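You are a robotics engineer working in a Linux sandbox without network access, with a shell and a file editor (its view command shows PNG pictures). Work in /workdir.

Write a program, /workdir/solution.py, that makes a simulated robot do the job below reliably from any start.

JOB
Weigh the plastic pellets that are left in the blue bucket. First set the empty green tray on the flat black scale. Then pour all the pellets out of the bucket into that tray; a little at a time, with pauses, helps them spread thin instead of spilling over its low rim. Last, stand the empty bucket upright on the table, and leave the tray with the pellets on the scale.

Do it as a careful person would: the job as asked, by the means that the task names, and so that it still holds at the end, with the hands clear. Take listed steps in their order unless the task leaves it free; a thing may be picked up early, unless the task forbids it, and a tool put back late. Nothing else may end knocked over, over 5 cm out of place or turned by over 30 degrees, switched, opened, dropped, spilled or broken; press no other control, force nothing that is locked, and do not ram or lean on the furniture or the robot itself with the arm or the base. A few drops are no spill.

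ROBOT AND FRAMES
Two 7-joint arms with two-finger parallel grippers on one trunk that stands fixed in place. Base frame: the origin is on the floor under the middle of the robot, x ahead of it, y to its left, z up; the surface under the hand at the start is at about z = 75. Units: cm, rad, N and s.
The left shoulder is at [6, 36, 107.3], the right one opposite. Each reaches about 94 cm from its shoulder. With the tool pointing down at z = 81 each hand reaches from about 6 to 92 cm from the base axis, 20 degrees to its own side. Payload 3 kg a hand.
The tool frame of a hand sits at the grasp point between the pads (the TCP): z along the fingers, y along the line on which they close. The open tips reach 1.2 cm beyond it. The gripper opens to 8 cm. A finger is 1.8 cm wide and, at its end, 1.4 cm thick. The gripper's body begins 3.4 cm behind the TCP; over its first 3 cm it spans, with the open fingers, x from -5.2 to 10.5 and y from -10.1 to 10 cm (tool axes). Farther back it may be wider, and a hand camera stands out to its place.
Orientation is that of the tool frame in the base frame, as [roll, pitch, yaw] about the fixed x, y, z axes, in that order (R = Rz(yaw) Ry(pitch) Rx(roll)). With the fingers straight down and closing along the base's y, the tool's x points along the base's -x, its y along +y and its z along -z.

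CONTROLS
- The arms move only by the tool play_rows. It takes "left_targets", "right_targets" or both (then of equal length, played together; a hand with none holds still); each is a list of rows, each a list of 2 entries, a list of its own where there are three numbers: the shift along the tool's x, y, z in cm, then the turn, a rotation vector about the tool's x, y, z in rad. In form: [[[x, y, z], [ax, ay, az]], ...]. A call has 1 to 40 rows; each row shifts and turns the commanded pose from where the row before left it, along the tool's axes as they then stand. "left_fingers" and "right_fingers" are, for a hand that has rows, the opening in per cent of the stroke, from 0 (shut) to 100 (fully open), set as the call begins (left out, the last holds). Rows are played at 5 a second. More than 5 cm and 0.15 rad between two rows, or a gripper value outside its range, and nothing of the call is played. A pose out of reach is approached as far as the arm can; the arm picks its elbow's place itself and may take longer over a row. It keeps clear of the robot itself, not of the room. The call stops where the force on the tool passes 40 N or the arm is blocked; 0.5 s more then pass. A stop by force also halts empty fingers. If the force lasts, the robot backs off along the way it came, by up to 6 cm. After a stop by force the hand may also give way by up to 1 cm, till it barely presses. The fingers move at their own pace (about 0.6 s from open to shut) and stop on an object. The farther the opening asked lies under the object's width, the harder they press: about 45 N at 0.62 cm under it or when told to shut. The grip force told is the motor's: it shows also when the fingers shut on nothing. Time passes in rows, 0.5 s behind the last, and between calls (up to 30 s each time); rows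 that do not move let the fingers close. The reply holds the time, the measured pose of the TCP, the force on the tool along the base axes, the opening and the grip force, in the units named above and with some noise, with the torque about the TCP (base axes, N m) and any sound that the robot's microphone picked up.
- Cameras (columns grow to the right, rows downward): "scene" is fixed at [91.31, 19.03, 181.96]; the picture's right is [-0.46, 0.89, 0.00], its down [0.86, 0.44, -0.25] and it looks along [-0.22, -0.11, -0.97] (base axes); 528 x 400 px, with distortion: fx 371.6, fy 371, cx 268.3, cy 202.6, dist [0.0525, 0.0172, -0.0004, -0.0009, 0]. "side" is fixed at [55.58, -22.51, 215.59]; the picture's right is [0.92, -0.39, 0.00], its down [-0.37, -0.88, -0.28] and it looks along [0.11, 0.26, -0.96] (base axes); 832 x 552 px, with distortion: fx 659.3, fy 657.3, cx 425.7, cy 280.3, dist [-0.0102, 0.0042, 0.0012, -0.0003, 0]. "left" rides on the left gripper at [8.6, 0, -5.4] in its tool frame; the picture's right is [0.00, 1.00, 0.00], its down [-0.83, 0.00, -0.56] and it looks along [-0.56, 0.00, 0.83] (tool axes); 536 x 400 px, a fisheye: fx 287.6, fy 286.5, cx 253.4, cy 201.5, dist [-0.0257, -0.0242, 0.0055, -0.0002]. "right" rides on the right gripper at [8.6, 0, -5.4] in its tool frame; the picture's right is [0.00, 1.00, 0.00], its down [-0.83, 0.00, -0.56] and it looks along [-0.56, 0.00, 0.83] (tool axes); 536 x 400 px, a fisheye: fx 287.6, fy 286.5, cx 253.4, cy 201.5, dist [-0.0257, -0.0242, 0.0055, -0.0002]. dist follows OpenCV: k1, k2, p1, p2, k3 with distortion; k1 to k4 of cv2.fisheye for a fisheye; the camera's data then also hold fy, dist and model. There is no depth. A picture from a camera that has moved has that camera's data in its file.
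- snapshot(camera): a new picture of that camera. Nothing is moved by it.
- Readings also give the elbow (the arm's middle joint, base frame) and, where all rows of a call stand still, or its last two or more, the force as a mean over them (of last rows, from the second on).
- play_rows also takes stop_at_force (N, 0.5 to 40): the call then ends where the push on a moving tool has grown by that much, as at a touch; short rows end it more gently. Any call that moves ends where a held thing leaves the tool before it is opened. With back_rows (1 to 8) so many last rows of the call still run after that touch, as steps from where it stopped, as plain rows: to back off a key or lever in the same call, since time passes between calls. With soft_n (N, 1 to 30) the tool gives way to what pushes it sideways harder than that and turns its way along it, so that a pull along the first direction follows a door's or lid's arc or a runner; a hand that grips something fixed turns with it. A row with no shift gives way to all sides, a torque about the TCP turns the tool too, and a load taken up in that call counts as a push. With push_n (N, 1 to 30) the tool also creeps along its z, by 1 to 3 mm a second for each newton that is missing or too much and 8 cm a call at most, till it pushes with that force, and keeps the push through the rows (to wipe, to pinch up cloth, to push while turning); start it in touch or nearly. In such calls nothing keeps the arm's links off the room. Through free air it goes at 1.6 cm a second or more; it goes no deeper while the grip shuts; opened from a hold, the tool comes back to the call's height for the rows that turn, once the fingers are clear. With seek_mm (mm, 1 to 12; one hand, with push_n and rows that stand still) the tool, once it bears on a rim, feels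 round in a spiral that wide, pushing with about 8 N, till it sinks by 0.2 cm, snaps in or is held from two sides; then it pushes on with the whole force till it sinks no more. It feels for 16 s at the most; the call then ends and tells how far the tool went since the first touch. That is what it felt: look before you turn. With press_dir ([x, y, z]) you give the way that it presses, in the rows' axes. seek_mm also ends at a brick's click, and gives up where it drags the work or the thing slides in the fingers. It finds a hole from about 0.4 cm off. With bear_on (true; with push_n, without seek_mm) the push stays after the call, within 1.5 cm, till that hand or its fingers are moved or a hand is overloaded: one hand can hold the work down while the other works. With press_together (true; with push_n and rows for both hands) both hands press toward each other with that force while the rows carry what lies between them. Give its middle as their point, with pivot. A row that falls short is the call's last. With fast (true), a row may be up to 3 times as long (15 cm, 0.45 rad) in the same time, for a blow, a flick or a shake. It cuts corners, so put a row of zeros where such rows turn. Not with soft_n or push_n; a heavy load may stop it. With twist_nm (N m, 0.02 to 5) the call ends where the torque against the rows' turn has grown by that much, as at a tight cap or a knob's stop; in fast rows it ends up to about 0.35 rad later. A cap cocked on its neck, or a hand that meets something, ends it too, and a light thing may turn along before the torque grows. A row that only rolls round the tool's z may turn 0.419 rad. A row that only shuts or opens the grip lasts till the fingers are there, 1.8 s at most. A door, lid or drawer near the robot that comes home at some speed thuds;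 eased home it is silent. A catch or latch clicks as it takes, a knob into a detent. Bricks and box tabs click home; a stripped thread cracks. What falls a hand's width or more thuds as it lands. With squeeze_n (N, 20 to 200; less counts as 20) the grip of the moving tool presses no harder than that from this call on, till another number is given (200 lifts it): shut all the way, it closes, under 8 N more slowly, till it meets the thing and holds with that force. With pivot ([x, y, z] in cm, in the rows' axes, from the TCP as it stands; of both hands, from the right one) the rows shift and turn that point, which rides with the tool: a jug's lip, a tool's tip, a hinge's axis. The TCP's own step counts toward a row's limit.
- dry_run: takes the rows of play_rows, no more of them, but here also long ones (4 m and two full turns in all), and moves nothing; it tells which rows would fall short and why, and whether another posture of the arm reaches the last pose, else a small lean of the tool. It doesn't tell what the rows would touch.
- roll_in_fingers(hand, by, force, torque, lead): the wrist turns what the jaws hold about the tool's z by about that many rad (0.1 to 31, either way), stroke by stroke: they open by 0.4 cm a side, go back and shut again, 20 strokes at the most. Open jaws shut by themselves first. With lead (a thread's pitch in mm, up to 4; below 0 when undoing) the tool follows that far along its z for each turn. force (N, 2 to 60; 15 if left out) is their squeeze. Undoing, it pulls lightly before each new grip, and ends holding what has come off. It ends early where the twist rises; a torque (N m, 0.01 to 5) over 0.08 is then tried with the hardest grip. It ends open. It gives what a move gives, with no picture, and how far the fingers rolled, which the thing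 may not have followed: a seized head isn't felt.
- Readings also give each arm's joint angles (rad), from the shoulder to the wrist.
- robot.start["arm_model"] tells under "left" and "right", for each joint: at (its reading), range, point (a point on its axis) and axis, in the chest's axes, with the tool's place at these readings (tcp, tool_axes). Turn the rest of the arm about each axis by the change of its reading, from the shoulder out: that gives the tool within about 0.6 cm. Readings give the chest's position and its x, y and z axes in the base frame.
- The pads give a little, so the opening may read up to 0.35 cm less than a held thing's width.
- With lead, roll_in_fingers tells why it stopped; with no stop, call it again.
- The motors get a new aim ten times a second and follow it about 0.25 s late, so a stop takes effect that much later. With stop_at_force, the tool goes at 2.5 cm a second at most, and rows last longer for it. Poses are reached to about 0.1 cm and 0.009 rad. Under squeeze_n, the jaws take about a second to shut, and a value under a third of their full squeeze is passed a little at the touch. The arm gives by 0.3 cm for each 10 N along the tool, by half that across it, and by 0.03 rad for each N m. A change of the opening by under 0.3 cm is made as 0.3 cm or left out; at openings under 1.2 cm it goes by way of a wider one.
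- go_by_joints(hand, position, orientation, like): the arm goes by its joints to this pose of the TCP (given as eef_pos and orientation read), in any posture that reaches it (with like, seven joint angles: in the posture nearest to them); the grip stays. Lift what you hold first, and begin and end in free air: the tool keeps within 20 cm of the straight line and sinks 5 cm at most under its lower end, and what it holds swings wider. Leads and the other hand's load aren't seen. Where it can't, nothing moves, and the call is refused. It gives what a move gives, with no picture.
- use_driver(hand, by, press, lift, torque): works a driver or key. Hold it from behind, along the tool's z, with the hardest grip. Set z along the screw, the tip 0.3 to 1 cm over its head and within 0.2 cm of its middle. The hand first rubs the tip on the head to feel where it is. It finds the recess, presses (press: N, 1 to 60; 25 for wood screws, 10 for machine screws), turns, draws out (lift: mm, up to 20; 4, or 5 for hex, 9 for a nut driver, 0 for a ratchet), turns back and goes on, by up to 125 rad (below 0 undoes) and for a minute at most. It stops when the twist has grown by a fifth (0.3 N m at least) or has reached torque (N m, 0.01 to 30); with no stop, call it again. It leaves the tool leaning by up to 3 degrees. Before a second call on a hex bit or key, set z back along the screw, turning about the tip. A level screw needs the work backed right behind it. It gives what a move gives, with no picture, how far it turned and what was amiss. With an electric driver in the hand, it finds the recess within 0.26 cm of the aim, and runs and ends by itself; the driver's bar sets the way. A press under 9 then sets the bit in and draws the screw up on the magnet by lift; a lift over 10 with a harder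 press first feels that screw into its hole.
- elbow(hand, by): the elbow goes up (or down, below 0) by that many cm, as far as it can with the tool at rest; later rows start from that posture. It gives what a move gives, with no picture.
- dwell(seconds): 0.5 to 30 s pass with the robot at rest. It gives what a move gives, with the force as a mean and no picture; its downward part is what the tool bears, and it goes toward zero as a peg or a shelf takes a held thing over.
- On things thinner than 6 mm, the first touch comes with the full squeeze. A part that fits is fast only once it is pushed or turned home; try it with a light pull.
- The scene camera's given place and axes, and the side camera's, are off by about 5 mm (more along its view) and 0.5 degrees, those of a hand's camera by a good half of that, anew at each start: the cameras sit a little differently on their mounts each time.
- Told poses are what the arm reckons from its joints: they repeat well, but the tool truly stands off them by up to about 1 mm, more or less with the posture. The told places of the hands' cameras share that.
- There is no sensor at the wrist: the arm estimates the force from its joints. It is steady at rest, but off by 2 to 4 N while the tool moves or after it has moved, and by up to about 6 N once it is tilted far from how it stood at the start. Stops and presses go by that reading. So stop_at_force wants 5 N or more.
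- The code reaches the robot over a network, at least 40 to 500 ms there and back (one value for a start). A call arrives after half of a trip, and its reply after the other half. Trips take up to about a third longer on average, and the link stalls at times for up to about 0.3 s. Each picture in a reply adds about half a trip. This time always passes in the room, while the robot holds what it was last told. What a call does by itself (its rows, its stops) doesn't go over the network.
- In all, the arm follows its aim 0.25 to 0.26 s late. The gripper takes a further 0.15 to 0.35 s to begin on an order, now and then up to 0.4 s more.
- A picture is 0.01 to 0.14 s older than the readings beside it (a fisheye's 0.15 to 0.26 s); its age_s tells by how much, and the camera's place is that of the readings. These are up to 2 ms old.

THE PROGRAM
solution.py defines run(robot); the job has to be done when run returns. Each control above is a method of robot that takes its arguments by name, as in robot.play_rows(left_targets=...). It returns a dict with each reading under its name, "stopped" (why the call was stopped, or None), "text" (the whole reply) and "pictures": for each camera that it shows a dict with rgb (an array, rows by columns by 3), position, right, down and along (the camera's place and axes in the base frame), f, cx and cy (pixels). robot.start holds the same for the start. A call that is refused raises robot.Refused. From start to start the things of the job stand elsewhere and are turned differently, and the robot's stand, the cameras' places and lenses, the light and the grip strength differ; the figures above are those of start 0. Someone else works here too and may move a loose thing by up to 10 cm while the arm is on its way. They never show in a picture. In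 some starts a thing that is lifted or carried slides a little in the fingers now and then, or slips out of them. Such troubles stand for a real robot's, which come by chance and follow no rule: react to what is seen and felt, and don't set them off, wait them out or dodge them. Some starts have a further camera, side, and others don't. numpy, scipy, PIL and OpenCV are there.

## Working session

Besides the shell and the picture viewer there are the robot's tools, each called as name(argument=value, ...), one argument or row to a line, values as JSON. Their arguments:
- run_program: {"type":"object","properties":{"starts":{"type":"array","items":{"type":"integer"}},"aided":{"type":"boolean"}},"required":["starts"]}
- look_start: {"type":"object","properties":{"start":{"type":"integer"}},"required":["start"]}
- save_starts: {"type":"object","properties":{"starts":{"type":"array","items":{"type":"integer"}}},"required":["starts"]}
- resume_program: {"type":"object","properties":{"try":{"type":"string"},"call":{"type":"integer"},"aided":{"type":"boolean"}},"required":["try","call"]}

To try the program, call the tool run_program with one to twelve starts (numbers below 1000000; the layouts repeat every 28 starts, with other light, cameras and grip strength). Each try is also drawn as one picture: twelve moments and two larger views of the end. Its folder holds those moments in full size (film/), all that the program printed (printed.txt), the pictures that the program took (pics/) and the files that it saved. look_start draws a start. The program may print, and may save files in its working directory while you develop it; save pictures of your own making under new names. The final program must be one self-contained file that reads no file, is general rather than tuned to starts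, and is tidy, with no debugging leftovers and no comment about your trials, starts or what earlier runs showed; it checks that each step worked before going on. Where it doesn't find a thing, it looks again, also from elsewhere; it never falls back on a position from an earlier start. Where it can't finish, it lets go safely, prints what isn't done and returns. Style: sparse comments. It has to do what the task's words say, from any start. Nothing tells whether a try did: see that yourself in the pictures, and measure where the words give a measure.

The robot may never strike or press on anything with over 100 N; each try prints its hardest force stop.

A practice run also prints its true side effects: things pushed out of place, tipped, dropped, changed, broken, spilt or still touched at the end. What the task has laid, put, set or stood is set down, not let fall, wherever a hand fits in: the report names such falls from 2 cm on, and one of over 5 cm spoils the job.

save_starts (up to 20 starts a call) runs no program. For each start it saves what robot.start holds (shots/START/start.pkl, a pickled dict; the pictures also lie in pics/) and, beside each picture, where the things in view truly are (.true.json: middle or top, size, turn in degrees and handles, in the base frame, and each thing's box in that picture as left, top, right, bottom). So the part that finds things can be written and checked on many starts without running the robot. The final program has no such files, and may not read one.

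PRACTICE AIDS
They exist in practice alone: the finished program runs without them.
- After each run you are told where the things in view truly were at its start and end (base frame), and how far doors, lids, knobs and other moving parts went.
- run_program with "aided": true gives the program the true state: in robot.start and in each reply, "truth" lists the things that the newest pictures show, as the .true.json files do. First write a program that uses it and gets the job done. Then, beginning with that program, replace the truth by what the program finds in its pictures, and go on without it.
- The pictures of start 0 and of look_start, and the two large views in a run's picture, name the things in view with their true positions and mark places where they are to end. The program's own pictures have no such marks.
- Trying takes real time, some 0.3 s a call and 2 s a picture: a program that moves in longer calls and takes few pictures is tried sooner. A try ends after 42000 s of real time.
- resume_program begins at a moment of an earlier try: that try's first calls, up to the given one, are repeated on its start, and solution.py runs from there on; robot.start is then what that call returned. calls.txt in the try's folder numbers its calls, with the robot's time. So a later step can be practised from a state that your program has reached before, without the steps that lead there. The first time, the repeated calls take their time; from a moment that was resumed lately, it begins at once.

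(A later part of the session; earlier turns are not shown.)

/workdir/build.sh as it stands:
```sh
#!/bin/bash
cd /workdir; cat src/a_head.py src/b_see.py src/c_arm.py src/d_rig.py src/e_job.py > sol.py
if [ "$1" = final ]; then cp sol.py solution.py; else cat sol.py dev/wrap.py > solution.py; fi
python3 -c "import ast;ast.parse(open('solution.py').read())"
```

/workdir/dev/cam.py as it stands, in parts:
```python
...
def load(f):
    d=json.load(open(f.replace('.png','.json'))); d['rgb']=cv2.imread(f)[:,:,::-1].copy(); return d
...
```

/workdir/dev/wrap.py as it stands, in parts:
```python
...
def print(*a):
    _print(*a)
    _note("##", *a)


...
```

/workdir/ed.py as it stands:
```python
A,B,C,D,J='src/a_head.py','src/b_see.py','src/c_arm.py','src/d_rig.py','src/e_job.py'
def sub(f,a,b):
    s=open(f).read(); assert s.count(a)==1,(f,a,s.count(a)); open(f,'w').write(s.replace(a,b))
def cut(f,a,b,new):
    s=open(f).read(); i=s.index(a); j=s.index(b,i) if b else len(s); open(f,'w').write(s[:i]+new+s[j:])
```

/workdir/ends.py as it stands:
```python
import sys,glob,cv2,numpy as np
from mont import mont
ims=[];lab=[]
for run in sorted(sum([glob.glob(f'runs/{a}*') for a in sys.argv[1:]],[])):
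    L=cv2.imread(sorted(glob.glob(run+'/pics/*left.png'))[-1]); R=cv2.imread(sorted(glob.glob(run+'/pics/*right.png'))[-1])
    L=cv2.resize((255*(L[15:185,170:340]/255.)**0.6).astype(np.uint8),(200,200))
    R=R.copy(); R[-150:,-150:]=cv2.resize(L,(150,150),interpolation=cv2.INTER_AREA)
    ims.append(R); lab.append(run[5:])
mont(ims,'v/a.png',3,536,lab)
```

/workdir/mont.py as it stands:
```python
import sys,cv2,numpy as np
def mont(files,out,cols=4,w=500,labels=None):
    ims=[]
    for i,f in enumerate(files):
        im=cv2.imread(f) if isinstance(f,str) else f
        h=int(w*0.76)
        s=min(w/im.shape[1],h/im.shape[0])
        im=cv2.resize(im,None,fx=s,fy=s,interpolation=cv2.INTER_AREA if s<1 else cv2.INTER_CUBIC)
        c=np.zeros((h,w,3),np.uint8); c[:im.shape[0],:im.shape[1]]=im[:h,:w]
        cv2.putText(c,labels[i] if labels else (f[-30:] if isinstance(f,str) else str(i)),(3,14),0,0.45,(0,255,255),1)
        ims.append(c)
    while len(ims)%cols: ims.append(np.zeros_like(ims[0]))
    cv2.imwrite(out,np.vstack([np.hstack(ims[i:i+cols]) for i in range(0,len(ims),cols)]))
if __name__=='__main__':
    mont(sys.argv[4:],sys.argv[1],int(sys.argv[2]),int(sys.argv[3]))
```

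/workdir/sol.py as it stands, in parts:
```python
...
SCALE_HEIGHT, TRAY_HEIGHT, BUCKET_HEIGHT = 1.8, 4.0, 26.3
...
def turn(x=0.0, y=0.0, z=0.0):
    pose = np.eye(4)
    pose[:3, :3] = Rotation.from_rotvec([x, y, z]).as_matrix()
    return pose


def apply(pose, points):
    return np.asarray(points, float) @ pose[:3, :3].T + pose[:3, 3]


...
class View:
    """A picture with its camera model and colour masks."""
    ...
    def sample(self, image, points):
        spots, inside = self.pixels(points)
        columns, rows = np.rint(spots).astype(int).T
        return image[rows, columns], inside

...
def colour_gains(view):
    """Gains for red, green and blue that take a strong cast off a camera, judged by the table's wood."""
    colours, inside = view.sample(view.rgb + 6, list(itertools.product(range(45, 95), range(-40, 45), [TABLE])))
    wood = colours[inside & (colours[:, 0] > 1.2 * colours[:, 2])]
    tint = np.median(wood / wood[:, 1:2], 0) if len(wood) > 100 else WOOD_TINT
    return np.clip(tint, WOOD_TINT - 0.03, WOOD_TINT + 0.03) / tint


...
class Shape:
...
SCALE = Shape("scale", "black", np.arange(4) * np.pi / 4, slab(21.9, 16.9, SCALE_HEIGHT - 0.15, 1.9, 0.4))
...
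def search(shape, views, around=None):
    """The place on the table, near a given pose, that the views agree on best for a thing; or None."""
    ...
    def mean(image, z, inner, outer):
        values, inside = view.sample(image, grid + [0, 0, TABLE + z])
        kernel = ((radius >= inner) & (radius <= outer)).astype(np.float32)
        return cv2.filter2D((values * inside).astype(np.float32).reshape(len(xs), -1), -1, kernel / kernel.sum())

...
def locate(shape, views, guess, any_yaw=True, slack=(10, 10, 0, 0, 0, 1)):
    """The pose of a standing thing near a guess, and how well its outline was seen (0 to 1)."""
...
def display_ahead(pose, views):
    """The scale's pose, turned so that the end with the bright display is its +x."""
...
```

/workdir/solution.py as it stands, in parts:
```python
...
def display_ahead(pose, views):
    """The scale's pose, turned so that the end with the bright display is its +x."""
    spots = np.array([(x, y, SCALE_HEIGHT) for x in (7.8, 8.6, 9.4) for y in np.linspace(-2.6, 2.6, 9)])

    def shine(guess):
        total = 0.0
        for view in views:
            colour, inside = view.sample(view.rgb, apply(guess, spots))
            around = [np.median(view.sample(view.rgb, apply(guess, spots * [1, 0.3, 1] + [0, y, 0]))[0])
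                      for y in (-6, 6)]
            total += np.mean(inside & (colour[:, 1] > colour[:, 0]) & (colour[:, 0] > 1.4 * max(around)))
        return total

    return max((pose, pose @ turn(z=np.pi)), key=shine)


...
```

```bash
cd /workdir && cat > dev/dg3.py <<'E'
import sys,json,cv2,numpy as np,glob,os
sys.path.insert(0,'/workdir')
from sol import *
spots = np.array([(x, y, SCALE_HEIGHT) for x in (7.8, 8.6, 9.4) for y in np.linspace(-2.6, 2.6, 9)])
def shine(guess,views):
    total = 0.0
    for view in views:
        colour, inside = view.sample(view.rgb, apply(guess, spots))
        around = [np.median(view.sample(view.rgb, apply(guess, spots * [1, 0.3, 1] + [0, y, 0]))[0]) for y in (-6, 6)]
        total += np.mean(inside & (colour[:, 1] > colour[:, 0]) & (colour[:, 0] > 1.4 * max(around)))
    return total
for d in sorted(glob.glob('runs/07[137]_*/pics/')):
    def pic(n):
        p=d+n+'.png'; j=json.load(open(p[:-4]+'.json')); j['rgb']=cv2.imread(p)[...,::-1].copy(); return j
    names=sorted(os.path.basename(p)[:-4] for p in glob.glob(d+'*.png'))
    g={n[4:]:colour_gains(View(pic(n))) for n in names if n[:3]=='000'}
    V=lambda n:View(pic(n),g[n[4:]])
    v0=[V('000_'+c) for c in g]
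    p=display_ahead(locate(SCALE,v0,search(SCALE,v0))[0],v0)
    a=shine(p,v0),shine(p@turn(z=np.pi),v0)
    v=[V([n for n in names if n[:3]!='000' and 'right' in n][0])]
    p,sn=locate(SCALE,v,p,False)
    print(d[14:18],'%.1f/%.1f %.2f/%.2f;'%(*a,shine(p,v),shine(p@turn(z=np.pi),v)),end=' ')
E
python3 dev/dg3.py
```

```text
7012 2.9/0.5 0.89/0.11; 7013 3.6/0.8 0.85/0.22; 7014 2.9/0.6 0.96/0.00; 7015 3.2/0.9 1.00/0.22; 7016 2.8/1.1 1.00/0.22; 7017 3.4/1.0 1.00/0.11; 7018 3.3/1.0 0.96/0.22; 7019 3.3/0.3 1.00/0.04; 7020 2.9/0.4 1.00/0.11; 7021 3.3/1.1 1.00/0.52; 7022 3.2/1.4 1.00/0.30; 7023 1.6/0.4 0.96/0.00; 7017 3.4/1.0 1.00/0.15; 7024 2.0/1.1 1.00/0.33; 7025 2.9/0.8 1.00/0.26; 7026 3.5/1.1 1.00/0.11; 7027 3.7/0.7 0.96/0.04; 7028 2.0/0.3 1.00/0.22; 7029 3.3/0.3 0.93/0.00; 7030 3.6/1.5 1.00/0.26; 7031 3.2/0.5 1.00/0.37; 7032 3.9/1.2 1.00/0.15; 7033 2.1/0.5 0.96/0.15; 7034 3.1/1.3 0.89/0.26; 7035 2.4/0.7 0.93/0.26; 7036 4.0/0.5 0.85/0.07; 7037 2.5/1.1 0.96/0.26; 7038 3.0/1.0 0.96/0.22; 7039 3.7/0.6 0.93/0.37; 7040 2.7/0.6 0.96/0.41; 7041 2.7/0.0 1.00/0.04; 7042 2.9/0.9 1.00/0.07; 7043 3.0/1.6 1.00/0.22; 7044 3.3/0.8 1.00/0.30; 7045 3.4/1.2 1.00/0.33; 7046 2.7/0.4 0.96/0.04; 
```

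```bash
cd /workdir && python3 - <<'E'
from ed import *
sub(B,'''    return max((pose, pose @ turn(z=np.pi)), key=shine)
''','''    turned = pose @ turn(z=np.pi)
    return turned if shine(turned) > max(shine(pose), 0.7) else pose
''')
sub(B,'''"""The scale's pose, turned so that the end with the bright display is its +x."""''','''"""The scale's pose, turned round if the bright display clearly shows at its -x end."""''')
E
./build.sh final && cp solution.py final_v9.py && python3 -m pyflakes solution.py 2>/dev/null; awk 'length>120' solution.py | wc -l
```

```text
0
```

run_program(
  starts=[7038,7042,7047,7048,7049,7050,7051,7052,7053,7054,7055,7063],
)

```text
start 7038: the program ran to its end; ended at 269 s after 243 calls; force stops 0; side effects: none; picture: runs/080_start7038/film.png
truly, at the start (base frame, cm): finished parts tray middle [68.0, -23.0, 77.0], turned 0.0 degrees; pellet scale middle [55.5, 1.9, 75.9], turned 16.0 degrees; bucket middle [70.0, 35.0, 88.2], turned 0.0 degrees; aisle row first table top top [139.0, 7.0, 75.0], turned 0.0 degrees; bucket handle middle [70.0, 21.7, 98.8], turned to 93.0 degrees (shut 93.0, open -93.0); pellet scale tare button middle [63.1, -4.9, 76.9], slid to -0.0 (shut 0.0, open 0.2)
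truly, at the end (base frame, cm): finished parts tray middle [55.3, 2.7, 78.8], turned 106.0 degrees; pellet scale middle [55.5, 1.9, 75.9], turned 16.0 degrees; bucket middle [69.4, 34.5, 88.2], turned -1.0 degrees; aisle row first table top top [139.0, 7.0, 75.0], turned 0.0 degrees; pellet scale tare button middle [63.1, -4.9, 76.9], slid to -0.0 (shut 0.0, open 0.2); bucket handle middle [69.1, 21.3, 98.8], turned to 93.0 degrees (shut 93.0, open -93.0)
truly, parts that move: bucket handle turns from 93 (shut) to -93 (open) degrees: 93 at the start, 86.3 to 93 on the way, 93 at the end; pellet scale tare button slides from 0 (shut) to 2 (open) mm: -0 at the start, -0 to -0 on the way, -0 at the end
Starting over: the tray slipped out of the fingers
Done.

start 7042: the program ran to its end; ended at 267 s after 209 calls; force stops 0; side effects: none; picture: runs/080_start7042/film.png
truly, at the start (base frame, cm): finished parts tray middle [68.0, -23.0, 77.0], turned 0.0 degrees; pellet scale middle [82.0, 6.6, 75.9], turned 5.0 degrees; bucket middle [70.0, 35.0, 88.2], turned 0.0 degrees; aisle row first table top top [139.0, 7.0, 75.0], turned 0.0 degrees; bucket handle middle [70.0, 21.7, 98.8], turned to 93.0 degrees (shut 93.0, open -93.0)
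truly, at the end (base frame, cm): finished parts tray middle [83.1, 8.2, 78.8], turned 94.0 degrees; pellet scale middle [82.0, 6.6, 75.9], turned 5.0 degrees; bucket middle [69.8, 35.4, 88.2], turned 0.0 degrees; aisle row first table top top [139.0, 7.0, 75.0], turned 0.0 degrees; bucket handle middle [69.9, 22.1, 98.8], turned to 93.0 degrees (shut 93.0, open -93.0); pellet scale tare button middle [88.2, -1.5, 76.9], slid to -0.0 (shut 0.0, open 0.2)
truly, parts that move: bucket handle turns from 93 (shut) to -93 (open) degrees: 93 at the start, 86.9 to 93 on the way, 93 at the end; pellet scale tare button slides from 0 (shut) to 2 (open) mm: -0 at the start, -0 to -0 on the way, -0 at the end
Done.

start 7047: the program ran to its end; ended at 252 s after 207 calls; force stops 0; side effects: none; picture: runs/080_start7047/film.png
truly, at the start (base frame, cm): finished parts tray middle [63.0, -23.0, 77.0], turned 0.0 degrees; pellet scale middle [68.9, 7.6, 75.9], turned 6.0 degrees; bucket middle [65.0, 35.0, 88.2], turned 0.0 degrees; aisle row first table top top [134.0, 7.0, 75.0], turned 0.0 degrees; bucket handle middle [65.0, 21.7, 98.8], turned to 93.0 degrees (shut 93.0, open -93.0); pellet scale tare button middle [75.2, -0.4, 76.9], slid to -0.0 (shut 0.0, open 0.2)
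truly, at the end (base frame, cm): finished parts tray middle [68.8, 9.1, 78.8], turned 95.0 degrees; pellet scale middle [68.9, 7.6, 75.9], turned 6.0 degrees; bucket middle [64.8, 35.6, 88.2], turned 0.0 degrees; aisle row first table top top [134.0, 7.0, 75.0], turned 0.0 degrees; bucket handle middle [64.9, 22.3, 98.8], turned to 93.0 degrees (shut 93.0, open -93.0); pellet scale tare button middle [75.2, -0.4, 76.9], slid to -0.0 (shut 0.0, open 0.2)
truly, parts that move: bucket handle turns from 93 (shut) to -93 (open) degrees: 93 at the start, 85.8 to 93 on the way, 93 at the end; pellet scale tare button slides from 0 (shut) to 2 (open) mm: -0 at the start, -0 to -0 on the way, -0 at the end
Done.

start 7048: the program ran to its end; ended at 237 s after 206 calls; force stops 0; side effects: none; picture: runs/080_start7048/film.png
truly, at the start (base frame, cm): finished parts tray middle [73.0, -23.0, 77.0], turned 0.0 degrees; pellet scale middle [82.5, 7.2, 75.9], turned 64.0 degrees; bucket middle [75.0, 35.0, 88.2], turned 0.0 degrees; aisle row first table top top [144.0, 7.0, 75.0], turned 0.0 degrees; bucket handle middle [75.0, 21.7, 98.8], turned to 93.0 degrees (shut 93.0, open -93.0)
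truly, at the end (base frame, cm): finished parts tray middle [81.6, 8.2, 78.8], turned -25.0 degrees; pellet scale middle [82.5, 7.2, 75.9], turned 64.0 degrees; bucket middle [74.8, 35.5, 88.2], turned 1.0 degrees; aisle row first table top top [144.0, 7.0, 75.0], turned 0.0 degrees; bucket handle middle [75.1, 22.2, 98.8], turned to 93.0 degrees (shut 93.0, open -93.0); pellet scale tare button middle [92.6, 8.3, 76.9], slid to -0.0 (shut 0.0, open 0.2)
truly, parts that move: bucket handle turns from 93 (shut) to -93 (open) degrees: 93 at the start, 75.9 to 93 on the way, 93 at the end; pellet scale tare button slides from 0 (shut) to 2 (open) mm: -0 at the start, -0 to -0 on the way, -0 at the end
Done.

start 7049: the program ran to its end; ended at 565 s after 355 calls; force stops 0; side effects: none; picture: runs/080_start7049/film.png
truly, at the start (base frame, cm): finished parts tray middle [68.0, -28.0, 77.0], turned 0.0 degrees; pellet scale middle [53.8, 0.3, 75.9], turned 91.0 degrees; bucket middle [57.3, 30.2, 88.2], turned -172.0 degrees; aisle row first table top top [139.0, 2.0, 75.0], turned 0.0 degrees; bucket handle middle [55.5, 43.3, 98.8], turned to 93.0 degrees (shut 93.0, open -93.0); pellet scale tare button middle [62.3, 6.0, 76.9], slid to -0.0 (shut 0.0, open 0.2)
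truly, at the end (base frame, cm): finished parts tray middle [52.1, 0.0, 78.8], turned 1.0 degrees; pellet scale middle [53.8, 0.3, 75.9], turned 91.0 degrees; bucket middle [55.0, 27.7, 88.2], turned 0.0 degrees; aisle row first table top top [139.0, 2.0, 75.0], turned 0.0 degrees; bucket handle middle [55.0, 14.4, 98.8], turned to 93.0 degrees (shut 93.0, open -93.0); pellet scale tare button middle [62.3, 6.0, 76.9], slid to -0.0 (shut 0.0, open 0.2)
truly, parts that move: bucket handle turns from 93 (shut) to -93 (open) degrees: 93 at the start, 83.7 to 93 on the way, 93 at the end; pellet scale tare button slides from 0 (shut) to 2 (open) mm: -0 at the start, -0 to -0 on the way, -0 at the end
Starting over: the bucket has slid down to its rim
Starting over: the bucket has slid down to its rim
Done.

start 7050: the program ran to its end; ended at 293 s after 241 calls; force stops 0; side effects: none; picture: runs/080_start7050/film.png
truly, at the start (base frame, cm): finished parts tray middle [53.0, -23.0, 77.0], turned 0.0 degrees; pellet scale middle [72.8, 10.3, 75.9], turned 88.0 degrees; bucket middle [39.1, 24.6, 88.2], turned -84.0 degrees; aisle row first table top top [124.0, 7.0, 75.0], turned 0.0 degrees; bucket handle middle [25.9, 23.3, 98.8], turned to 93.0 degrees (shut 93.0, open -93.0); pellet scale tare button middle [81.6, 15.5, 76.9], slid to -0.0 (shut 0.0, open 0.2)
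truly, at the end (base frame, cm): finished parts tray middle [70.9, 10.2, 78.8], turned -3.0 degrees; pellet scale middle [72.8, 10.3, 75.9], turned 88.0 degrees; bucket middle [56.6, 34.5, 88.2], turned -1.0 degrees; aisle row first table top top [124.0, 7.0, 75.0], turned 0.0 degrees; bucket handle middle [56.5, 21.3, 98.8], turned to 93.0 degrees (shut 93.0, open -93.0); pellet scale tare button middle [81.6, 15.5, 76.9], slid to -0.0 (shut 0.0, open 0.2)
truly, parts that move: bucket handle turns from 93 (shut) to -93 (open) degrees: 93 at the start, 86.6 to 93 on the way, 93 at the end; pellet scale tare button slides from 0 (shut) to 2 (open) mm: -0 at the start, -0 to -0 on the way, -0 at the end
Done.

start 7051: the program ran to its end; ended at 239 s after 213 calls; force stops 0; side effects: none; picture: runs/080_start7051/film.png
truly, at the start (base frame, cm): finished parts tray middle [63.0, -23.0, 77.0], turned 0.0 degrees; pellet scale middle [45.9, -2.8, 75.9], turned -87.0 degrees; bucket middle [50.3, 28.0, 88.2], turned 7.0 degrees; aisle row first table top top [134.0, 7.0, 75.0], turned 0.0 degrees; bucket handle middle [52.0, 14.8, 98.8], turned to 93.0 degrees (shut 93.0, open -93.0); pellet scale tare button middle [37.6, -8.7, 76.9], slid to -0.0 (shut 0.0, open 0.2)
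truly, at the end (base frame, cm): finished parts tray middle [47.7, -2.5, 78.8], turned 3.0 degrees; pellet scale middle [45.9, -2.8, 75.9], turned -87.0 degrees; bucket middle [53.7, 27.6, 88.2], turned 1.0 degrees; aisle row first table top top [134.0, 7.0, 75.0], turned 0.0 degrees; bucket handle middle [54.0, 14.3, 98.8], turned to 93.0 degrees (shut 93.0, open -93.0); pellet scale tare button middle [37.6, -8.7, 76.9], slid to -0.0 (shut 0.0, open 0.2)
truly, parts that move: bucket handle turns from 93 (shut) to -93 (open) degrees: 93 at the start, 86.8 to 93 on the way, 93 at the end; pellet scale tare button slides from 0 (shut) to 2 (open) mm: -0 at the start, -0 to -0 on the way, -0 at the end
Done.

start 7052: the program ran to its end; ended at 231 s after 206 calls; force stops 0; side effects: none; picture: runs/080_start7052/film.png
truly, at the start (base frame, cm): finished parts tray middle [68.0, -28.0, 77.0], turned 0.0 degrees; pellet scale middle [86.6, 0.8, 75.9], turned 178.0 degrees; bucket middle [70.0, 30.0, 88.2], turned 0.0 degrees; aisle row first table top top [139.0, 2.0, 75.0], turned 0.0 degrees; bucket handle middle [70.0, 16.7, 98.8], turned to 93.0 degrees (shut 93.0, open -93.0); pellet scale tare button middle [81.4, 9.6, 76.9], slid to -0.0 (shut 0.0, open 0.2)
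truly, at the end (base frame, cm): finished parts tray middle [86.9, -0.9, 78.8], turned 87.0 degrees; pellet scale middle [86.6, 0.8, 75.9], turned 178.0 degrees; bucket middle [69.6, 29.5, 88.2], turned -1.0 degrees; aisle row first table top top [139.0, 2.0, 75.0], turned 0.0 degrees; bucket handle middle [69.4, 16.2, 98.8], turned to 93.0 degrees (shut 93.0, open -93.0); pellet scale tare button middle [81.4, 9.6, 76.9], slid to -0.0 (shut 0.0, open 0.2)
truly, parts that move: bucket handle turns from 93 (shut) to -93 (open) degrees: 93 at the start, 85.8 to 93 on the way, 93 at the end; pellet scale tare button slides from 0 (shut) to 2 (open) mm: -0 at the start, -0 to -0 on the way, -0 at the end
Done.

start 7053: the program ran to its end; ended at 215 s after 206 calls; force stops 0; side effects: none; picture: runs/080_start7053/film.png
truly, at the start (base frame, cm): finished parts tray middle [68.0, -33.0, 77.0], turned 0.0 degrees; pellet scale middle [70.0, -7.0, 75.9], turned 90.0 degrees; bucket middle [53.2, 36.7, 88.2], turned -9.0 degrees; aisle row first table top top [139.0, -3.0, 75.0], turned 0.0 degrees; bucket handle middle [51.1, 23.6, 98.8], turned to 93.0 degrees (shut 93.0, open -93.0); pellet scale tare button middle [78.6, -1.5, 76.9], slid to -0.0 (shut 0.0, open 0.2)
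truly, at the end (base frame, cm): finished parts tray middle [68.4, -7.2, 78.8], turned 0.0 degrees; pellet scale middle [70.0, -7.0, 75.9], turned 90.0 degrees; bucket middle [56.8, 36.2, 88.2], turned 0.0 degrees; aisle row first table top top [139.0, -3.0, 75.0], turned 0.0 degrees; bucket handle middle [56.9, 22.9, 98.8], turned to 93.0 degrees (shut 93.0, open -93.0); pellet scale tare button middle [78.6, -1.5, 76.9], slid to -0.0 (shut 0.0, open 0.2)
truly, parts that move: bucket handle turns from 93 (shut) to -93 (open) degrees: 93 at the start, 86 to 93 on the way, 93 at the end; pellet scale tare button slides from 0 (shut) to 2 (open) mm: -0 at the start, -0 to -0 on the way, -0 at the end
Done.

start 7054: the program ran to its end; ended at 256 s after 207 calls; force stops 0; side effects: none; picture: runs/080_start7054/film.png
truly, at the start (base frame, cm): finished parts tray middle [68.0, -28.0, 77.0], turned 0.0 degrees; pellet scale middle [72.1, 1.5, 75.9], turned 78.0 degrees; bucket middle [59.6, 32.3, 88.2], turned 92.0 degrees; aisle row first table top top [139.0, 2.0, 75.0], turned 0.0 degrees; bucket handle middle [72.9, 32.6, 98.8], turned to 93.0 degrees (shut 93.0, open -93.0); pellet scale tare button middle [81.6, 5.1, 76.9], slid to -0.0 (shut 0.0, open 0.2)
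truly, at the end (base frame, cm): finished parts tray middle [70.1, 1.8, 78.8], turned -11.0 degrees; pellet scale middle [72.1, 1.5, 75.9], turned 78.0 degrees; bucket middle [58.7, 32.6, 88.2], turned 0.0 degrees; aisle row first table top top [139.0, 2.0, 75.0], turned 0.0 degrees; bucket handle middle [58.9, 19.3, 98.8], turned to 93.0 degrees (shut 93.0, open -93.0); pellet scale tare button middle [81.6, 5.1, 76.9], slid to -0.0 (shut 0.0, open 0.2)
truly, parts that move: bucket handle turns from 93 (shut) to -93 (open) degrees: 93 at the start, 86.2 to 93 on the way, 93 at the end; pellet scale tare button slides from 0 (shut) to 2 (open) mm: -0 at the start, -0 to -0 on the way, -0 at the end
Done.

start 7055: the program ran to its end; ended at 288 s after 237 calls; force stops 0; side effects: none; picture: runs/080_start7055/film.png
truly, at the start (base frame, cm): finished parts tray middle [63.0, -28.0, 77.0], turned 0.0 degrees; pellet scale middle [53.8, 1.0, 75.9], turned -81.0 degrees; bucket middle [65.0, 30.0, 88.2], turned 0.0 degrees; aisle row first table top top [134.0, 2.0, 75.0], turned 0.0 degrees; bucket handle middle [65.0, 16.7, 98.8], turned to 93.0 degrees (shut 93.0, open -93.0); pellet scale tare button middle [46.2, -5.8, 76.9], slid to -0.0 (shut 0.0, open 0.2)
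truly, at the end (base frame, cm): finished parts tray middle [55.4, 0.9, 78.8], turned 9.0 degrees; pellet scale middle [53.8, 1.0, 75.9], turned -81.0 degrees; bucket middle [64.5, 29.6, 88.2], turned -1.0 degrees; aisle row first table top top [134.0, 2.0, 75.0], turned 0.0 degrees; pellet scale tare button middle [46.2, -5.8, 76.9], slid to -0.0 (shut 0.0, open 0.2); bucket handle middle [64.3, 16.3, 98.8], turned to 93.0 degrees (shut 93.0, open -93.0)
truly, parts that move: bucket handle turns from 93 (shut) to -93 (open) degrees: 93 at the start, 87.2 to 93 on the way, 93 at the end; pellet scale tare button slides from 0 (shut) to 2 (open) mm: -0 at the start, -0 to -0 on the way, -0 at the end
Starting over: the tray slipped out of the fingers
Done.

start 7063: the program ran to its end; ended at 290 s after 241 calls; force stops 0; side effects: none; picture: runs/080_start7063/film.png
truly, at the start (base frame, cm): finished parts tray middle [68.0, -23.0, 77.0], turned 0.0 degrees; pellet scale middle [78.6, 13.4, 75.9], turned 92.0 degrees; bucket middle [53.9, 44.4, 88.2], turned 160.0 degrees; aisle row first table top top [139.0, 7.0, 75.0], turned 0.0 degrees; bucket handle middle [58.4, 56.9, 98.8], turned to 93.0 degrees (shut 93.0, open -93.0)
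truly, at the end (base frame, cm): finished parts tray middle [76.8, 13.7, 78.8], turned 2.0 degrees; pellet scale middle [78.6, 13.4, 75.9], turned 92.0 degrees; bucket middle [60.9, 44.6, 88.2], turned 0.0 degrees; aisle row first table top top [139.0, 7.0, 75.0], turned 0.0 degrees; bucket handle middle [61.0, 31.4, 98.8], turned to 93.0 degrees (shut 93.0, open -93.0); pellet scale tare button middle [87.0, 19.2, 76.9], slid to -0.0 (shut 0.0, open 0.2)
truly, parts that move: bucket handle turns from 93 (shut) to -93 (open) degrees: 93 at the start, 86.6 to 93 on the way, 93 at the end; pellet scale tare button slides from 0 (shut) to 2 (open) mm: -0 at the start, -0 to -0 on the way, -0 at the end
Done.
```

```bash
cd /workdir && n=$(ls runs | tail -1 | cut -c1-3) && python3 ends.py $n
```

```text
(no output)
```

View /workdir/v/a.png

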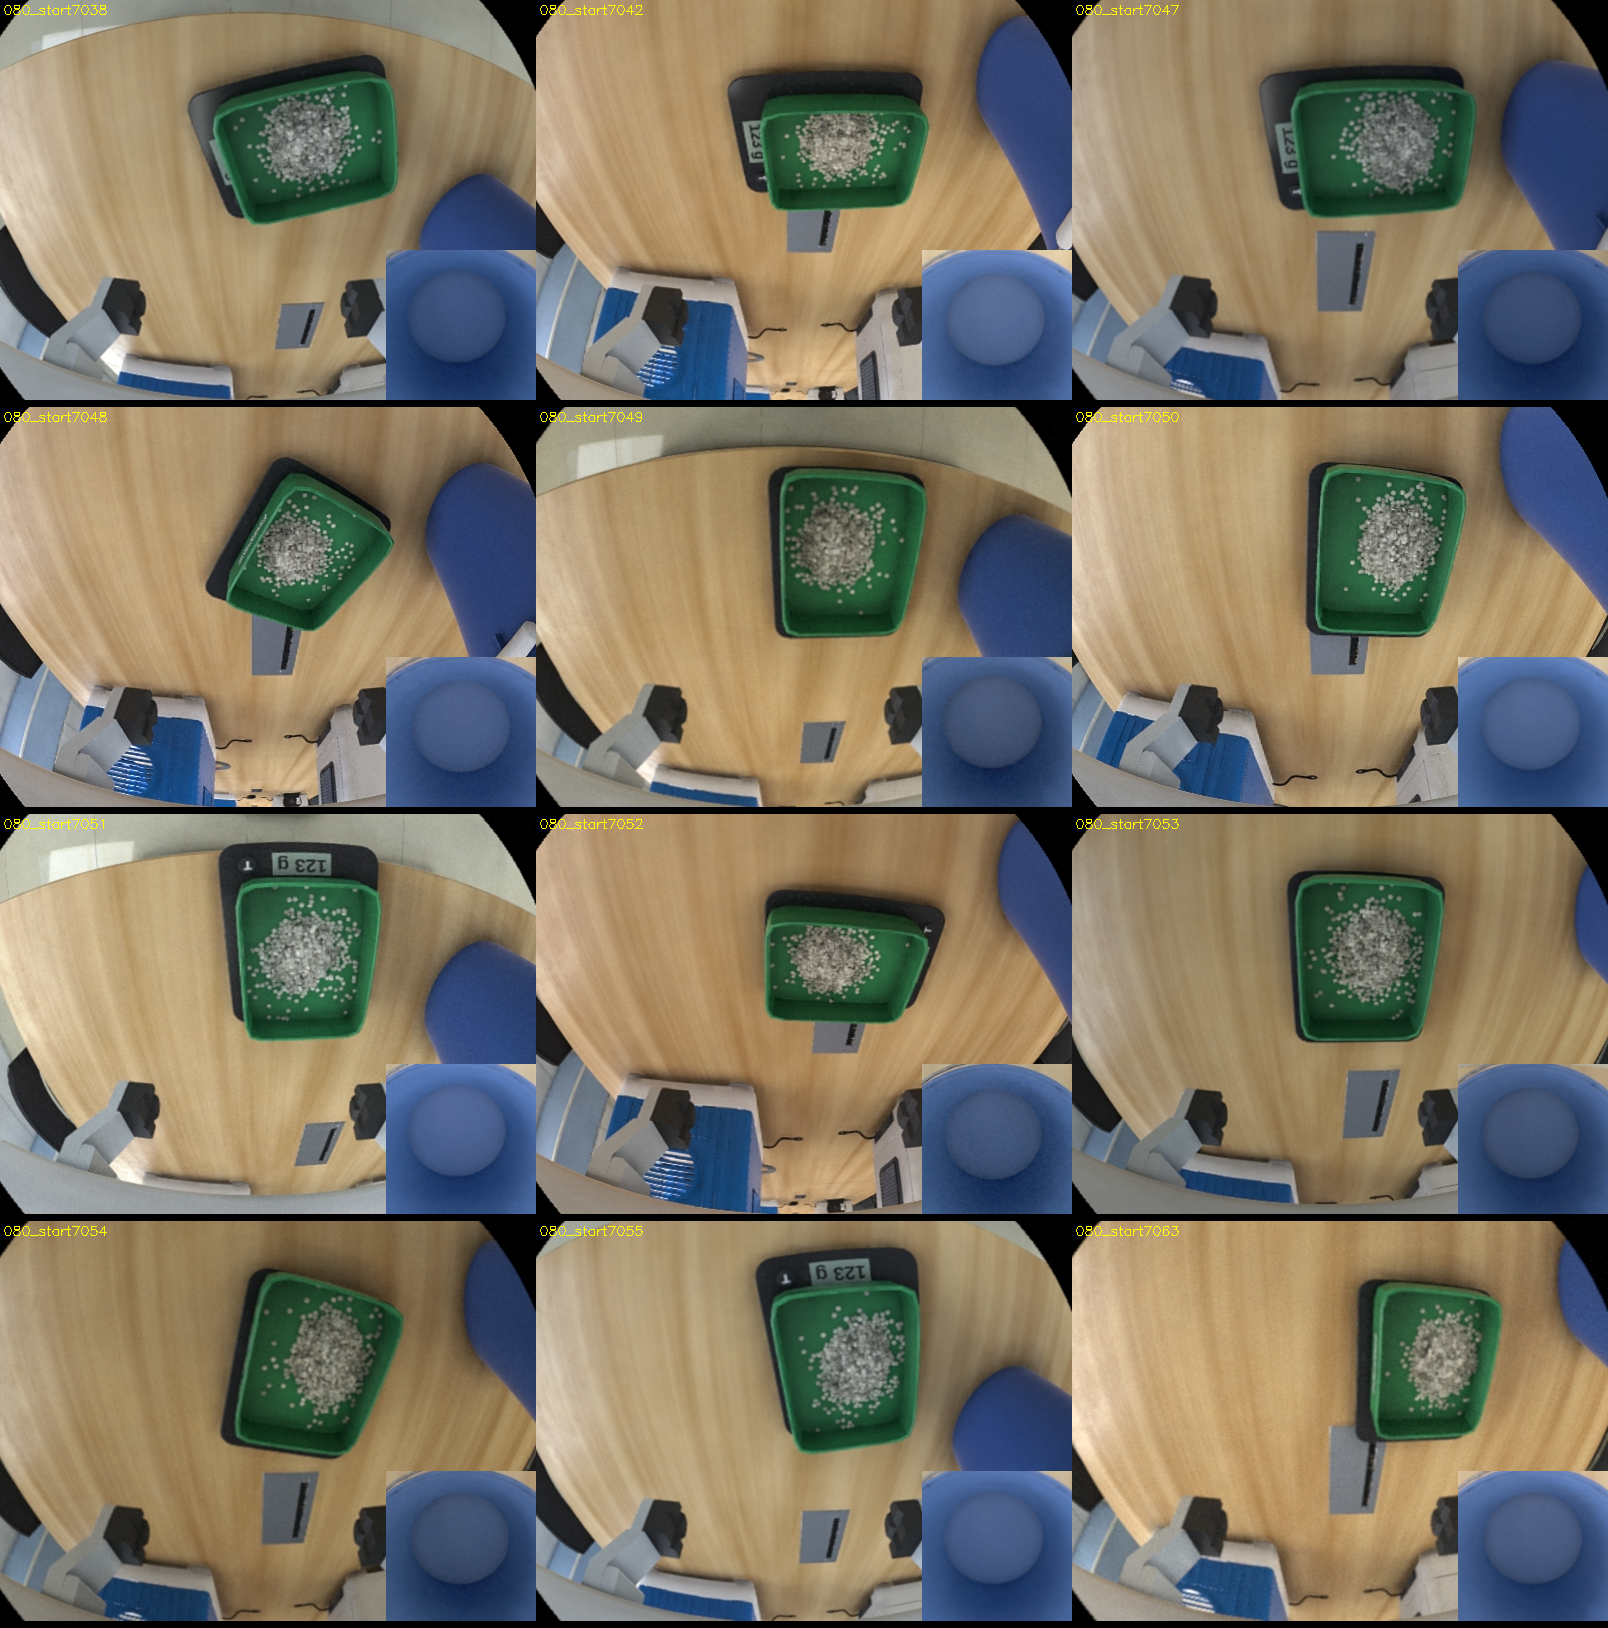

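run_program(
  starts=[8008,8009,8010,8011,8012,8013,8014,8016,8017,8019,8020,8021],
)

```text
start 8008: the program ran to its end; ended at 290 s after 206 calls; force stops 0; side effects: none; picture: runs/081_start8008/film.png
truly, at the start (base frame, cm): finished parts tray middle [73.0, -23.0, 77.0], turned 0.0 degrees; pellet scale middle [73.1, 9.5, 75.9], turned 91.0 degrees; bucket middle [75.0, 35.0, 88.2], turned 0.0 degrees; aisle row first table top top [144.0, 7.0, 75.0], turned 0.0 degrees; bucket handle middle [75.0, 21.7, 98.8], turned to 93.0 degrees (shut 93.0, open -93.0); pellet scale tare button middle [81.6, 15.1, 76.9], slid to -0.0 (shut 0.0, open 0.2)
truly, at the end (base frame, cm): finished parts tray middle [71.2, 9.3, 78.8], turned 1.0 degrees; pellet scale middle [73.1, 9.5, 75.9], turned 91.0 degrees; bucket middle [73.7, 34.8, 88.2], turned 0.0 degrees; aisle row first table top top [144.0, 7.0, 75.0], turned 0.0 degrees; bucket handle middle [73.8, 21.5, 98.8], turned to 93.0 degrees (shut 93.0, open -93.0); pellet scale tare button middle [81.6, 15.1, 76.9], slid to -0.0 (shut 0.0, open 0.2)
truly, parts that move: bucket handle turns from 93 (shut) to -93 (open) degrees: 93 at the start, 86.3 to 93 on the way, 93 at the end; pellet scale tare button slides from 0 (shut) to 2 (open) mm: -0 at the start, -0 to -0 on the way, -0 at the end
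Done.

start 8009: the program ran to its end; ended at 343 s after 222 calls; force stops 0; side effects: none; picture: runs/081_start8009/film.png
truly, at the start (base frame, cm): finished parts tray middle [73.0, -28.0, 77.0], turned 0.0 degrees; pellet scale middle [75.0, -2.0, 75.9], turned 90.0 degrees; bucket middle [63.3, 29.9, 88.2], turned 85.0 degrees; aisle row first table top top [144.0, 2.0, 75.0], turned 0.0 degrees; bucket handle middle [76.5, 28.7, 98.8], turned to 93.0 degrees (shut 93.0, open -93.0); pellet scale tare button middle [83.6, 3.5, 76.9], slid to -0.0 (shut 0.0, open 0.2)
truly, at the end (base frame, cm): finished parts tray middle [73.0, -2.0, 78.8], turned 0.0 degrees; pellet scale middle [75.0, -2.0, 75.9], turned 90.0 degrees; bucket middle [62.2, 30.3, 88.2], turned 1.0 degrees; aisle row first table top top [144.0, 2.0, 75.0], turned 0.0 degrees; bucket handle middle [62.3, 17.1, 98.8], turned to 93.0 degrees (shut 93.0, open -93.0); pellet scale tare button middle [83.6, 3.5, 76.9], slid to -0.0 (shut 0.0, open 0.2)
truly, parts that move: bucket handle turns from 93 (shut) to -93 (open) degrees: 93 at the start, 85 to 93 on the way, 93 at the end; pellet scale tare button slides from 0 (shut) to 2 (open) mm: -0 at the start, -0 to -0 on the way, -0 at the end
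Starting over: the tray is no longer where it was
Done.

start 8010: the program ran to its end; ended at 222 s after 207 calls; force stops 0; side effects: none; picture: runs/081_start8010/film.png
truly, at the start (base frame, cm): finished parts tray middle [73.0, -28.0, 77.0], turned 0.0 degrees; pellet scale middle [65.7, 3.0, 75.9], turned 73.0 degrees; bucket middle [75.0, 30.0, 88.2], turned 0.0 degrees; aisle row first table top top [144.0, 2.0, 75.0], turned 0.0 degrees; bucket handle middle [75.0, 16.7, 98.8], turned to 93.0 degrees (shut 93.0, open -93.0); pellet scale tare button middle [75.5, 5.8, 76.9], slid to -0.0 (shut 0.0, open 0.2)
truly, at the end (base frame, cm): finished parts tray middle [64.2, 3.2, 78.8], turned -17.0 degrees; pellet scale middle [65.7, 3.0, 75.9], turned 73.0 degrees; bucket middle [74.5, 29.8, 88.2], turned 1.0 degrees; aisle row first table top top [144.0, 2.0, 75.0], turned 0.0 degrees; bucket handle middle [74.8, 16.6, 98.8], turned to 93.0 degrees (shut 93.0, open -93.0); pellet scale tare button middle [75.5, 5.8, 76.9], slid to -0.0 (shut 0.0, open 0.2)
truly, parts that move: bucket handle turns from 93 (shut) to -93 (open) degrees: 93 at the start, 86.6 to 93 on the way, 93 at the end; pellet scale tare button slides from 0 (shut) to 2 (open) mm: -0 at the start, -0 to -0 on the way, -0 at the end
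Done.

start 8011: the program ran to its end; ended at 313 s after 262 calls; force stops 1, the hardest at 40 N; side effects: none; picture: runs/081_start8011/film.png
truly, at the start (base frame, cm): finished parts tray middle [68.0, -33.0, 77.0], turned 0.0 degrees; pellet scale middle [70.0, -7.0, 75.9], turned 90.0 degrees; bucket middle [58.7, 20.0, 88.2], turned -85.0 degrees; aisle row first table top top [139.0, -3.0, 75.0], turned 0.0 degrees; bucket handle middle [45.5, 18.9, 98.8], turned to 93.0 degrees (shut 93.0, open -93.0); pellet scale tare button middle [78.6, -1.5, 76.9], slid to -0.0 (shut 0.0, open 0.2)
truly, at the end (base frame, cm): finished parts tray middle [68.4, -7.1, 78.8], turned 0.0 degrees; pellet scale middle [70.0, -7.0, 75.9], turned 90.0 degrees; bucket middle [57.7, 20.7, 88.2], turned -1.0 degrees; aisle row first table top top [139.0, -3.0, 75.0], turned 0.0 degrees; bucket handle middle [57.6, 7.4, 98.8], turned to 93.0 degrees (shut 93.0, open -93.0); pellet scale tare button middle [78.6, -1.5, 76.9], slid to -0.0 (shut 0.0, open 0.2)
truly, parts that move: bucket handle turns from 93 (shut) to -93 (open) degrees: 93 at the start, 85.6 to 93 on the way, 93 at the end; pellet scale tare button slides from 0 (shut) to 2 (open) mm: -0 at the start, -0 to -0 on the way, -0 at the end
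Starting over: the bucket has slid down to its rim
Done.

start 8012: the program ran to its end; ended at 221 s after 207 calls; force stops 0; side effects: none; picture: runs/081_start8012/film.png
truly, at the start (base frame, cm): finished parts tray middle [73.0, -28.0, 77.0], turned 0.0 degrees; pellet scale middle [62.0, 1.3, 75.9], turned -1.0 degrees; bucket middle [75.0, 30.0, 88.2], turned 0.0 degrees; aisle row first table top top [144.0, 2.0, 75.0], turned 0.0 degrees; bucket handle middle [75.0, 16.7, 98.8], turned to 93.0 degrees (shut 93.0, open -93.0); pellet scale tare button middle [67.4, -7.4, 76.9], slid to -0.0 (shut 0.0, open 0.2)
truly, at the end (base frame, cm): finished parts tray middle [62.3, 2.7, 78.8], turned 89.0 degrees; pellet scale middle [62.0, 1.3, 75.9], turned -1.0 degrees; bucket middle [74.6, 29.5, 88.2], turned -2.0 degrees; aisle row first table top top [144.0, 2.0, 75.0], turned 0.0 degrees; bucket handle middle [74.2, 16.3, 98.8], turned to 93.0 degrees (shut 93.0, open -93.0); pellet scale tare button middle [67.4, -7.4, 76.9], slid to -0.0 (shut 0.0, open 0.2)
truly, parts that move: bucket handle turns from 93 (shut) to -93 (open) degrees: 93 at the start, 86.8 to 93 on the way, 93 at the end; pellet scale tare button slides from 0 (shut) to 2 (open) mm: -0 at the start, -0 to -0 on the way, -0 at the end
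Done.

start 8013: the program ran to its end; ended at 333 s after 223 calls; force stops 0; side effects: none; picture: runs/081_start8013/film.png
truly, at the start (base frame, cm): finished parts tray middle [63.0, -28.0, 77.0], turned 0.0 degrees; pellet scale middle [80.8, 2.7, 75.9], turned -115.0 degrees; bucket middle [65.0, 30.0, 88.2], turned 0.0 degrees; aisle row first table top top [134.0, 2.0, 75.0], turned 0.0 degrees; bucket handle middle [65.0, 16.7, 98.8], turned to 93.0 degrees (shut 93.0, open -93.0); pellet scale tare button middle [70.7, 1.3, 76.9], slid to -0.0 (shut 0.0, open 0.2)
truly, at the end (base frame, cm): finished parts tray middle [82.1, 2.8, 78.8], turned -24.0 degrees; pellet scale middle [80.8, 2.7, 75.9], turned -114.0 degrees; bucket middle [65.6, 30.5, 88.2], turned -2.0 degrees; aisle row first table top top [134.0, 2.0, 75.0], turned 0.0 degrees; bucket handle middle [65.0, 17.2, 98.8], turned to 93.0 degrees (shut 93.0, open -93.0); pellet scale tare button middle [70.7, 1.3, 76.9], slid to -0.0 (shut 0.0, open 0.2)
truly, parts that move: bucket handle turns from 93 (shut) to -93 (open) degrees: 93 at the start, 86.6 to 93 on the way, 93 at the end; pellet scale tare button slides from 0 (shut) to 2 (open) mm: -0 at the start, -0 to -0 on the way, -0 at the end
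Starting over: the fingers met something at the tray
Done.

start 8014: the program ran to its end; ended at 296 s after 207 calls; force stops 0; side effects: none; picture: runs/081_start8014/film.png
truly, at the start (base frame, cm): finished parts tray middle [68.0, -28.0, 77.0], turned 0.0 degrees; pellet scale middle [52.4, 1.1, 75.9], turned -55.0 degrees; bucket middle [70.0, 30.0, 88.2], turned 0.0 degrees; aisle row first table top top [139.0, 2.0, 75.0], turned 0.0 degrees; bucket handle middle [70.0, 16.7, 98.8], turned to 93.0 degrees (shut 93.0, open -93.0); pellet scale tare button middle [48.5, -8.3, 76.9], slid to -0.0 (shut 0.0, open 0.2)
truly, at the end (base frame, cm): finished parts tray middle [53.9, 1.8, 78.8], turned 35.0 degrees; pellet scale middle [52.4, 1.1, 75.9], turned -55.0 degrees; bucket middle [69.5, 30.8, 88.2], turned 0.0 degrees; aisle row first table top top [139.0, 2.0, 75.0], turned 0.0 degrees; pellet scale tare button middle [48.5, -8.3, 76.9], slid to -0.0 (shut 0.0, open 0.2); bucket handle middle [69.5, 17.6, 98.8], turned to 93.0 degrees (shut 93.0, open -93.0)
truly, parts that move: bucket handle turns from 93 (shut) to -93 (open) degrees: 93 at the start, 86.3 to 93 on the way, 93 at the end; pellet scale tare button slides from 0 (shut) to 2 (open) mm: -0 at the start, -0 to -0 on the way, -0 at the end
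Done.

start 8016: the program ran to its end; ended at 317 s after 207 calls; force stops 0; side effects: none; picture: runs/081_start8016/film.png
truly, at the start (base frame, cm): finished parts tray middle [68.0, -23.0, 77.0], turned 0.0 degrees; pellet scale middle [59.3, 7.6, 75.9], turned -86.0 degrees; bucket middle [70.0, 35.0, 88.2], turned 0.0 degrees; aisle row first table top top [139.0, 7.0, 75.0], turned 0.0 degrees; bucket handle middle [70.0, 21.7, 98.8], turned to 93.0 degrees (shut 93.0, open -93.0); pellet scale tare button middle [51.1, 1.5, 76.9], slid to -0.0 (shut 0.0, open 0.2)
truly, at the end (base frame, cm): finished parts tray middle [61.1, 7.7, 78.8], turned 4.0 degrees; pellet scale middle [59.3, 7.6, 75.9], turned -86.0 degrees; bucket middle [70.0, 34.3, 88.2], turned -1.0 degrees; aisle row first table top top [139.0, 7.0, 75.0], turned 0.0 degrees; bucket handle middle [69.6, 21.1, 98.8], turned to 93.0 degrees (shut 93.0, open -93.0); pellet scale tare button middle [51.1, 1.5, 76.9], slid to -0.0 (shut 0.0, open 0.2)
truly, parts that move: bucket handle turns from 93 (shut) to -93 (open) degrees: 93 at the start, 86.8 to 93 on the way, 93 at the end; pellet scale tare button slides from 0 (shut) to 2 (open) mm: -0 at the start, -0 to -0 on the way, -0 at the end
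Done.

start 8017: the program ran to its end; ended at 327 s after 227 calls; force stops 0; side effects: none; picture: runs/081_start8017/film.png
truly, at the start (base frame, cm): finished parts tray middle [73.0, -28.0, 77.0], turned 0.0 degrees; pellet scale middle [77.9, 1.3, 75.9], turned -103.0 degrees; bucket middle [59.1, 28.1, 88.2], turned 4.0 degrees; aisle row first table top top [144.0, 2.0, 75.0], turned 0.0 degrees; bucket handle middle [60.0, 14.9, 98.8], turned to 93.0 degrees (shut 93.0, open -93.0); pellet scale tare button middle [68.3, -2.2, 76.9], slid to -0.0 (shut 0.0, open 0.2)
truly, at the end (base frame, cm): finished parts tray middle [79.8, 0.3, 78.8], turned -13.0 degrees; pellet scale middle [77.9, 1.3, 75.9], turned -103.0 degrees; bucket middle [57.7, 28.1, 88.2], turned -1.0 degrees; aisle row first table top top [144.0, 2.0, 75.0], turned 0.0 degrees; pellet scale tare button middle [68.3, -2.2, 76.9], slid to -0.0 (shut 0.0, open 0.2); bucket handle middle [57.5, 14.8, 98.8], turned to 93.0 degrees (shut 93.0, open -93.0)
truly, parts that move: bucket handle turns from 93 (shut) to -93 (open) degrees: 93 at the start, 85.6 to 93 on the way, 93 at the end; pellet scale tare button slides from 0 (shut) to 2 (open) mm: -0 at the start, -0 to -0 on the way, -0 at the end
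Starting over: the tray is no longer where it was
Done.

start 8019: the program ran to its end; ended at 246 s after 206 calls; force stops 0; side effects: none; picture: runs/081_start8019/film.png
truly, at the start (base frame, cm): finished parts tray middle [73.0, -23.0, 77.0], turned 0.0 degrees; pellet scale middle [59.9, 5.5, 75.9], turned -20.0 degrees; bucket middle [62.4, 46.4, 88.2], turned -6.0 degrees; aisle row first table top top [144.0, 7.0, 75.0], turned 0.0 degrees; bucket handle middle [61.0, 33.2, 98.8], turned to 93.0 degrees (shut 93.0, open -93.0); pellet scale tare button middle [62.1, -4.5, 76.9], slid to -0.0 (shut 0.0, open 0.2)
truly, at the end (base frame, cm): finished parts tray middle [60.2, 7.1, 78.8], turned 70.0 degrees; pellet scale middle [59.9, 5.5, 75.9], turned -20.0 degrees; bucket middle [62.7, 46.4, 88.2], turned 0.0 degrees; aisle row first table top top [144.0, 7.0, 75.0], turned 0.0 degrees; pellet scale tare button middle [62.1, -4.5, 76.9], slid to -0.0 (shut 0.0, open 0.2); bucket handle middle [62.7, 33.1, 98.8], turned to 93.0 degrees (shut 93.0, open -93.0)
truly, parts that move: bucket handle turns from 93 (shut) to -93 (open) degrees: 93 at the start, 85.5 to 93 on the way, 93 at the end; pellet scale tare button slides from 0 (shut) to 2 (open) mm: -0 at the start, -0 to -0 on the way, -0 at the end
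Done.

start 8020: the program ran to its end; ended at 229 s after 206 calls; force stops 0; side effects: none; picture: runs/081_start8020/film.png
truly, at the start (base frame, cm): finished parts tray middle [63.0, -28.0, 77.0], turned 0.0 degrees; pellet scale middle [77.8, 1.7, 75.9], turned -102.0 degrees; bucket middle [65.0, 30.0, 88.2], turned 0.0 degrees; aisle row first table top top [134.0, 2.0, 75.0], turned 0.0 degrees; bucket handle middle [65.0, 16.7, 98.8], turned to 93.0 degrees (shut 93.0, open -93.0); pellet scale tare button middle [68.2, -1.8, 76.9], slid to -0.0 (shut 0.0, open 0.2)
truly, at the end (base frame, cm): finished parts tray middle [79.6, 1.3, 78.8], turned -13.0 degrees; pellet scale middle [77.8, 1.7, 75.9], turned -102.0 degrees; bucket middle [64.9, 30.1, 88.2], turned -1.0 degrees; aisle row first table top top [134.0, 2.0, 75.0], turned 0.0 degrees; bucket handle middle [64.8, 16.9, 98.8], turned to 93.0 degrees (shut 93.0, open -93.0); pellet scale tare button middle [68.2, -1.8, 76.9], slid to -0.0 (shut 0.0, open 0.2)
truly, parts that move: bucket handle turns from 93 (shut) to -93 (open) degrees: 93 at the start, 86 to 93 on the way, 93 at the end; pellet scale tare button slides from 0 (shut) to 2 (open) mm: -0 at the start, -0 to -0 on the way, -0 at the end
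Done.

start 8021: the program ran to its end; ended at 341 s after 241 calls; force stops 0; side effects: none; picture: runs/081_start8021/film.png
truly, at the start (base frame, cm): finished parts tray middle [68.0, -28.0, 77.0], turned 0.0 degrees; pellet scale middle [70.0, -2.0, 75.9], turned 90.0 degrees; bucket middle [57.6, 25.4, 88.2], turned 174.0 degrees; aisle row first table top top [139.0, 2.0, 75.0], turned 0.0 degrees; bucket handle middle [59.1, 38.6, 98.8], turned to 93.0 degrees (shut 93.0, open -93.0); pellet scale tare button middle [78.6, 3.5, 76.9], slid to -0.0 (shut 0.0, open 0.2)
truly, at the end (base frame, cm): finished parts tray middle [68.0, -1.9, 78.8], turned 0.0 degrees; pellet scale middle [70.0, -2.0, 75.9], turned 90.0 degrees; bucket middle [56.6, 25.2, 88.2], turned 0.0 degrees; aisle row first table top top [139.0, 2.0, 75.0], turned 0.0 degrees; bucket handle middle [56.6, 12.0, 98.8], turned to 93.0 degrees (shut 93.0, open -93.0); pellet scale tare button middle [78.6, 3.5, 76.9], slid to -0.0 (shut 0.0, open 0.2)
truly, parts that move: bucket handle turns from 93 (shut) to -93 (open) degrees: 93 at the start, 86.5 to 93 on the way, 93 at the end; pellet scale tare button slides from 0 (shut) to 2 (open) mm: -0 at the start, -0 to -0 on the way, -0 at the end
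Done.
```

```bash
cd /workdir && n=$(ls runs | tail -1 | cut -c1-3) && python3 ends.py $n
```

```text
(no output)
```

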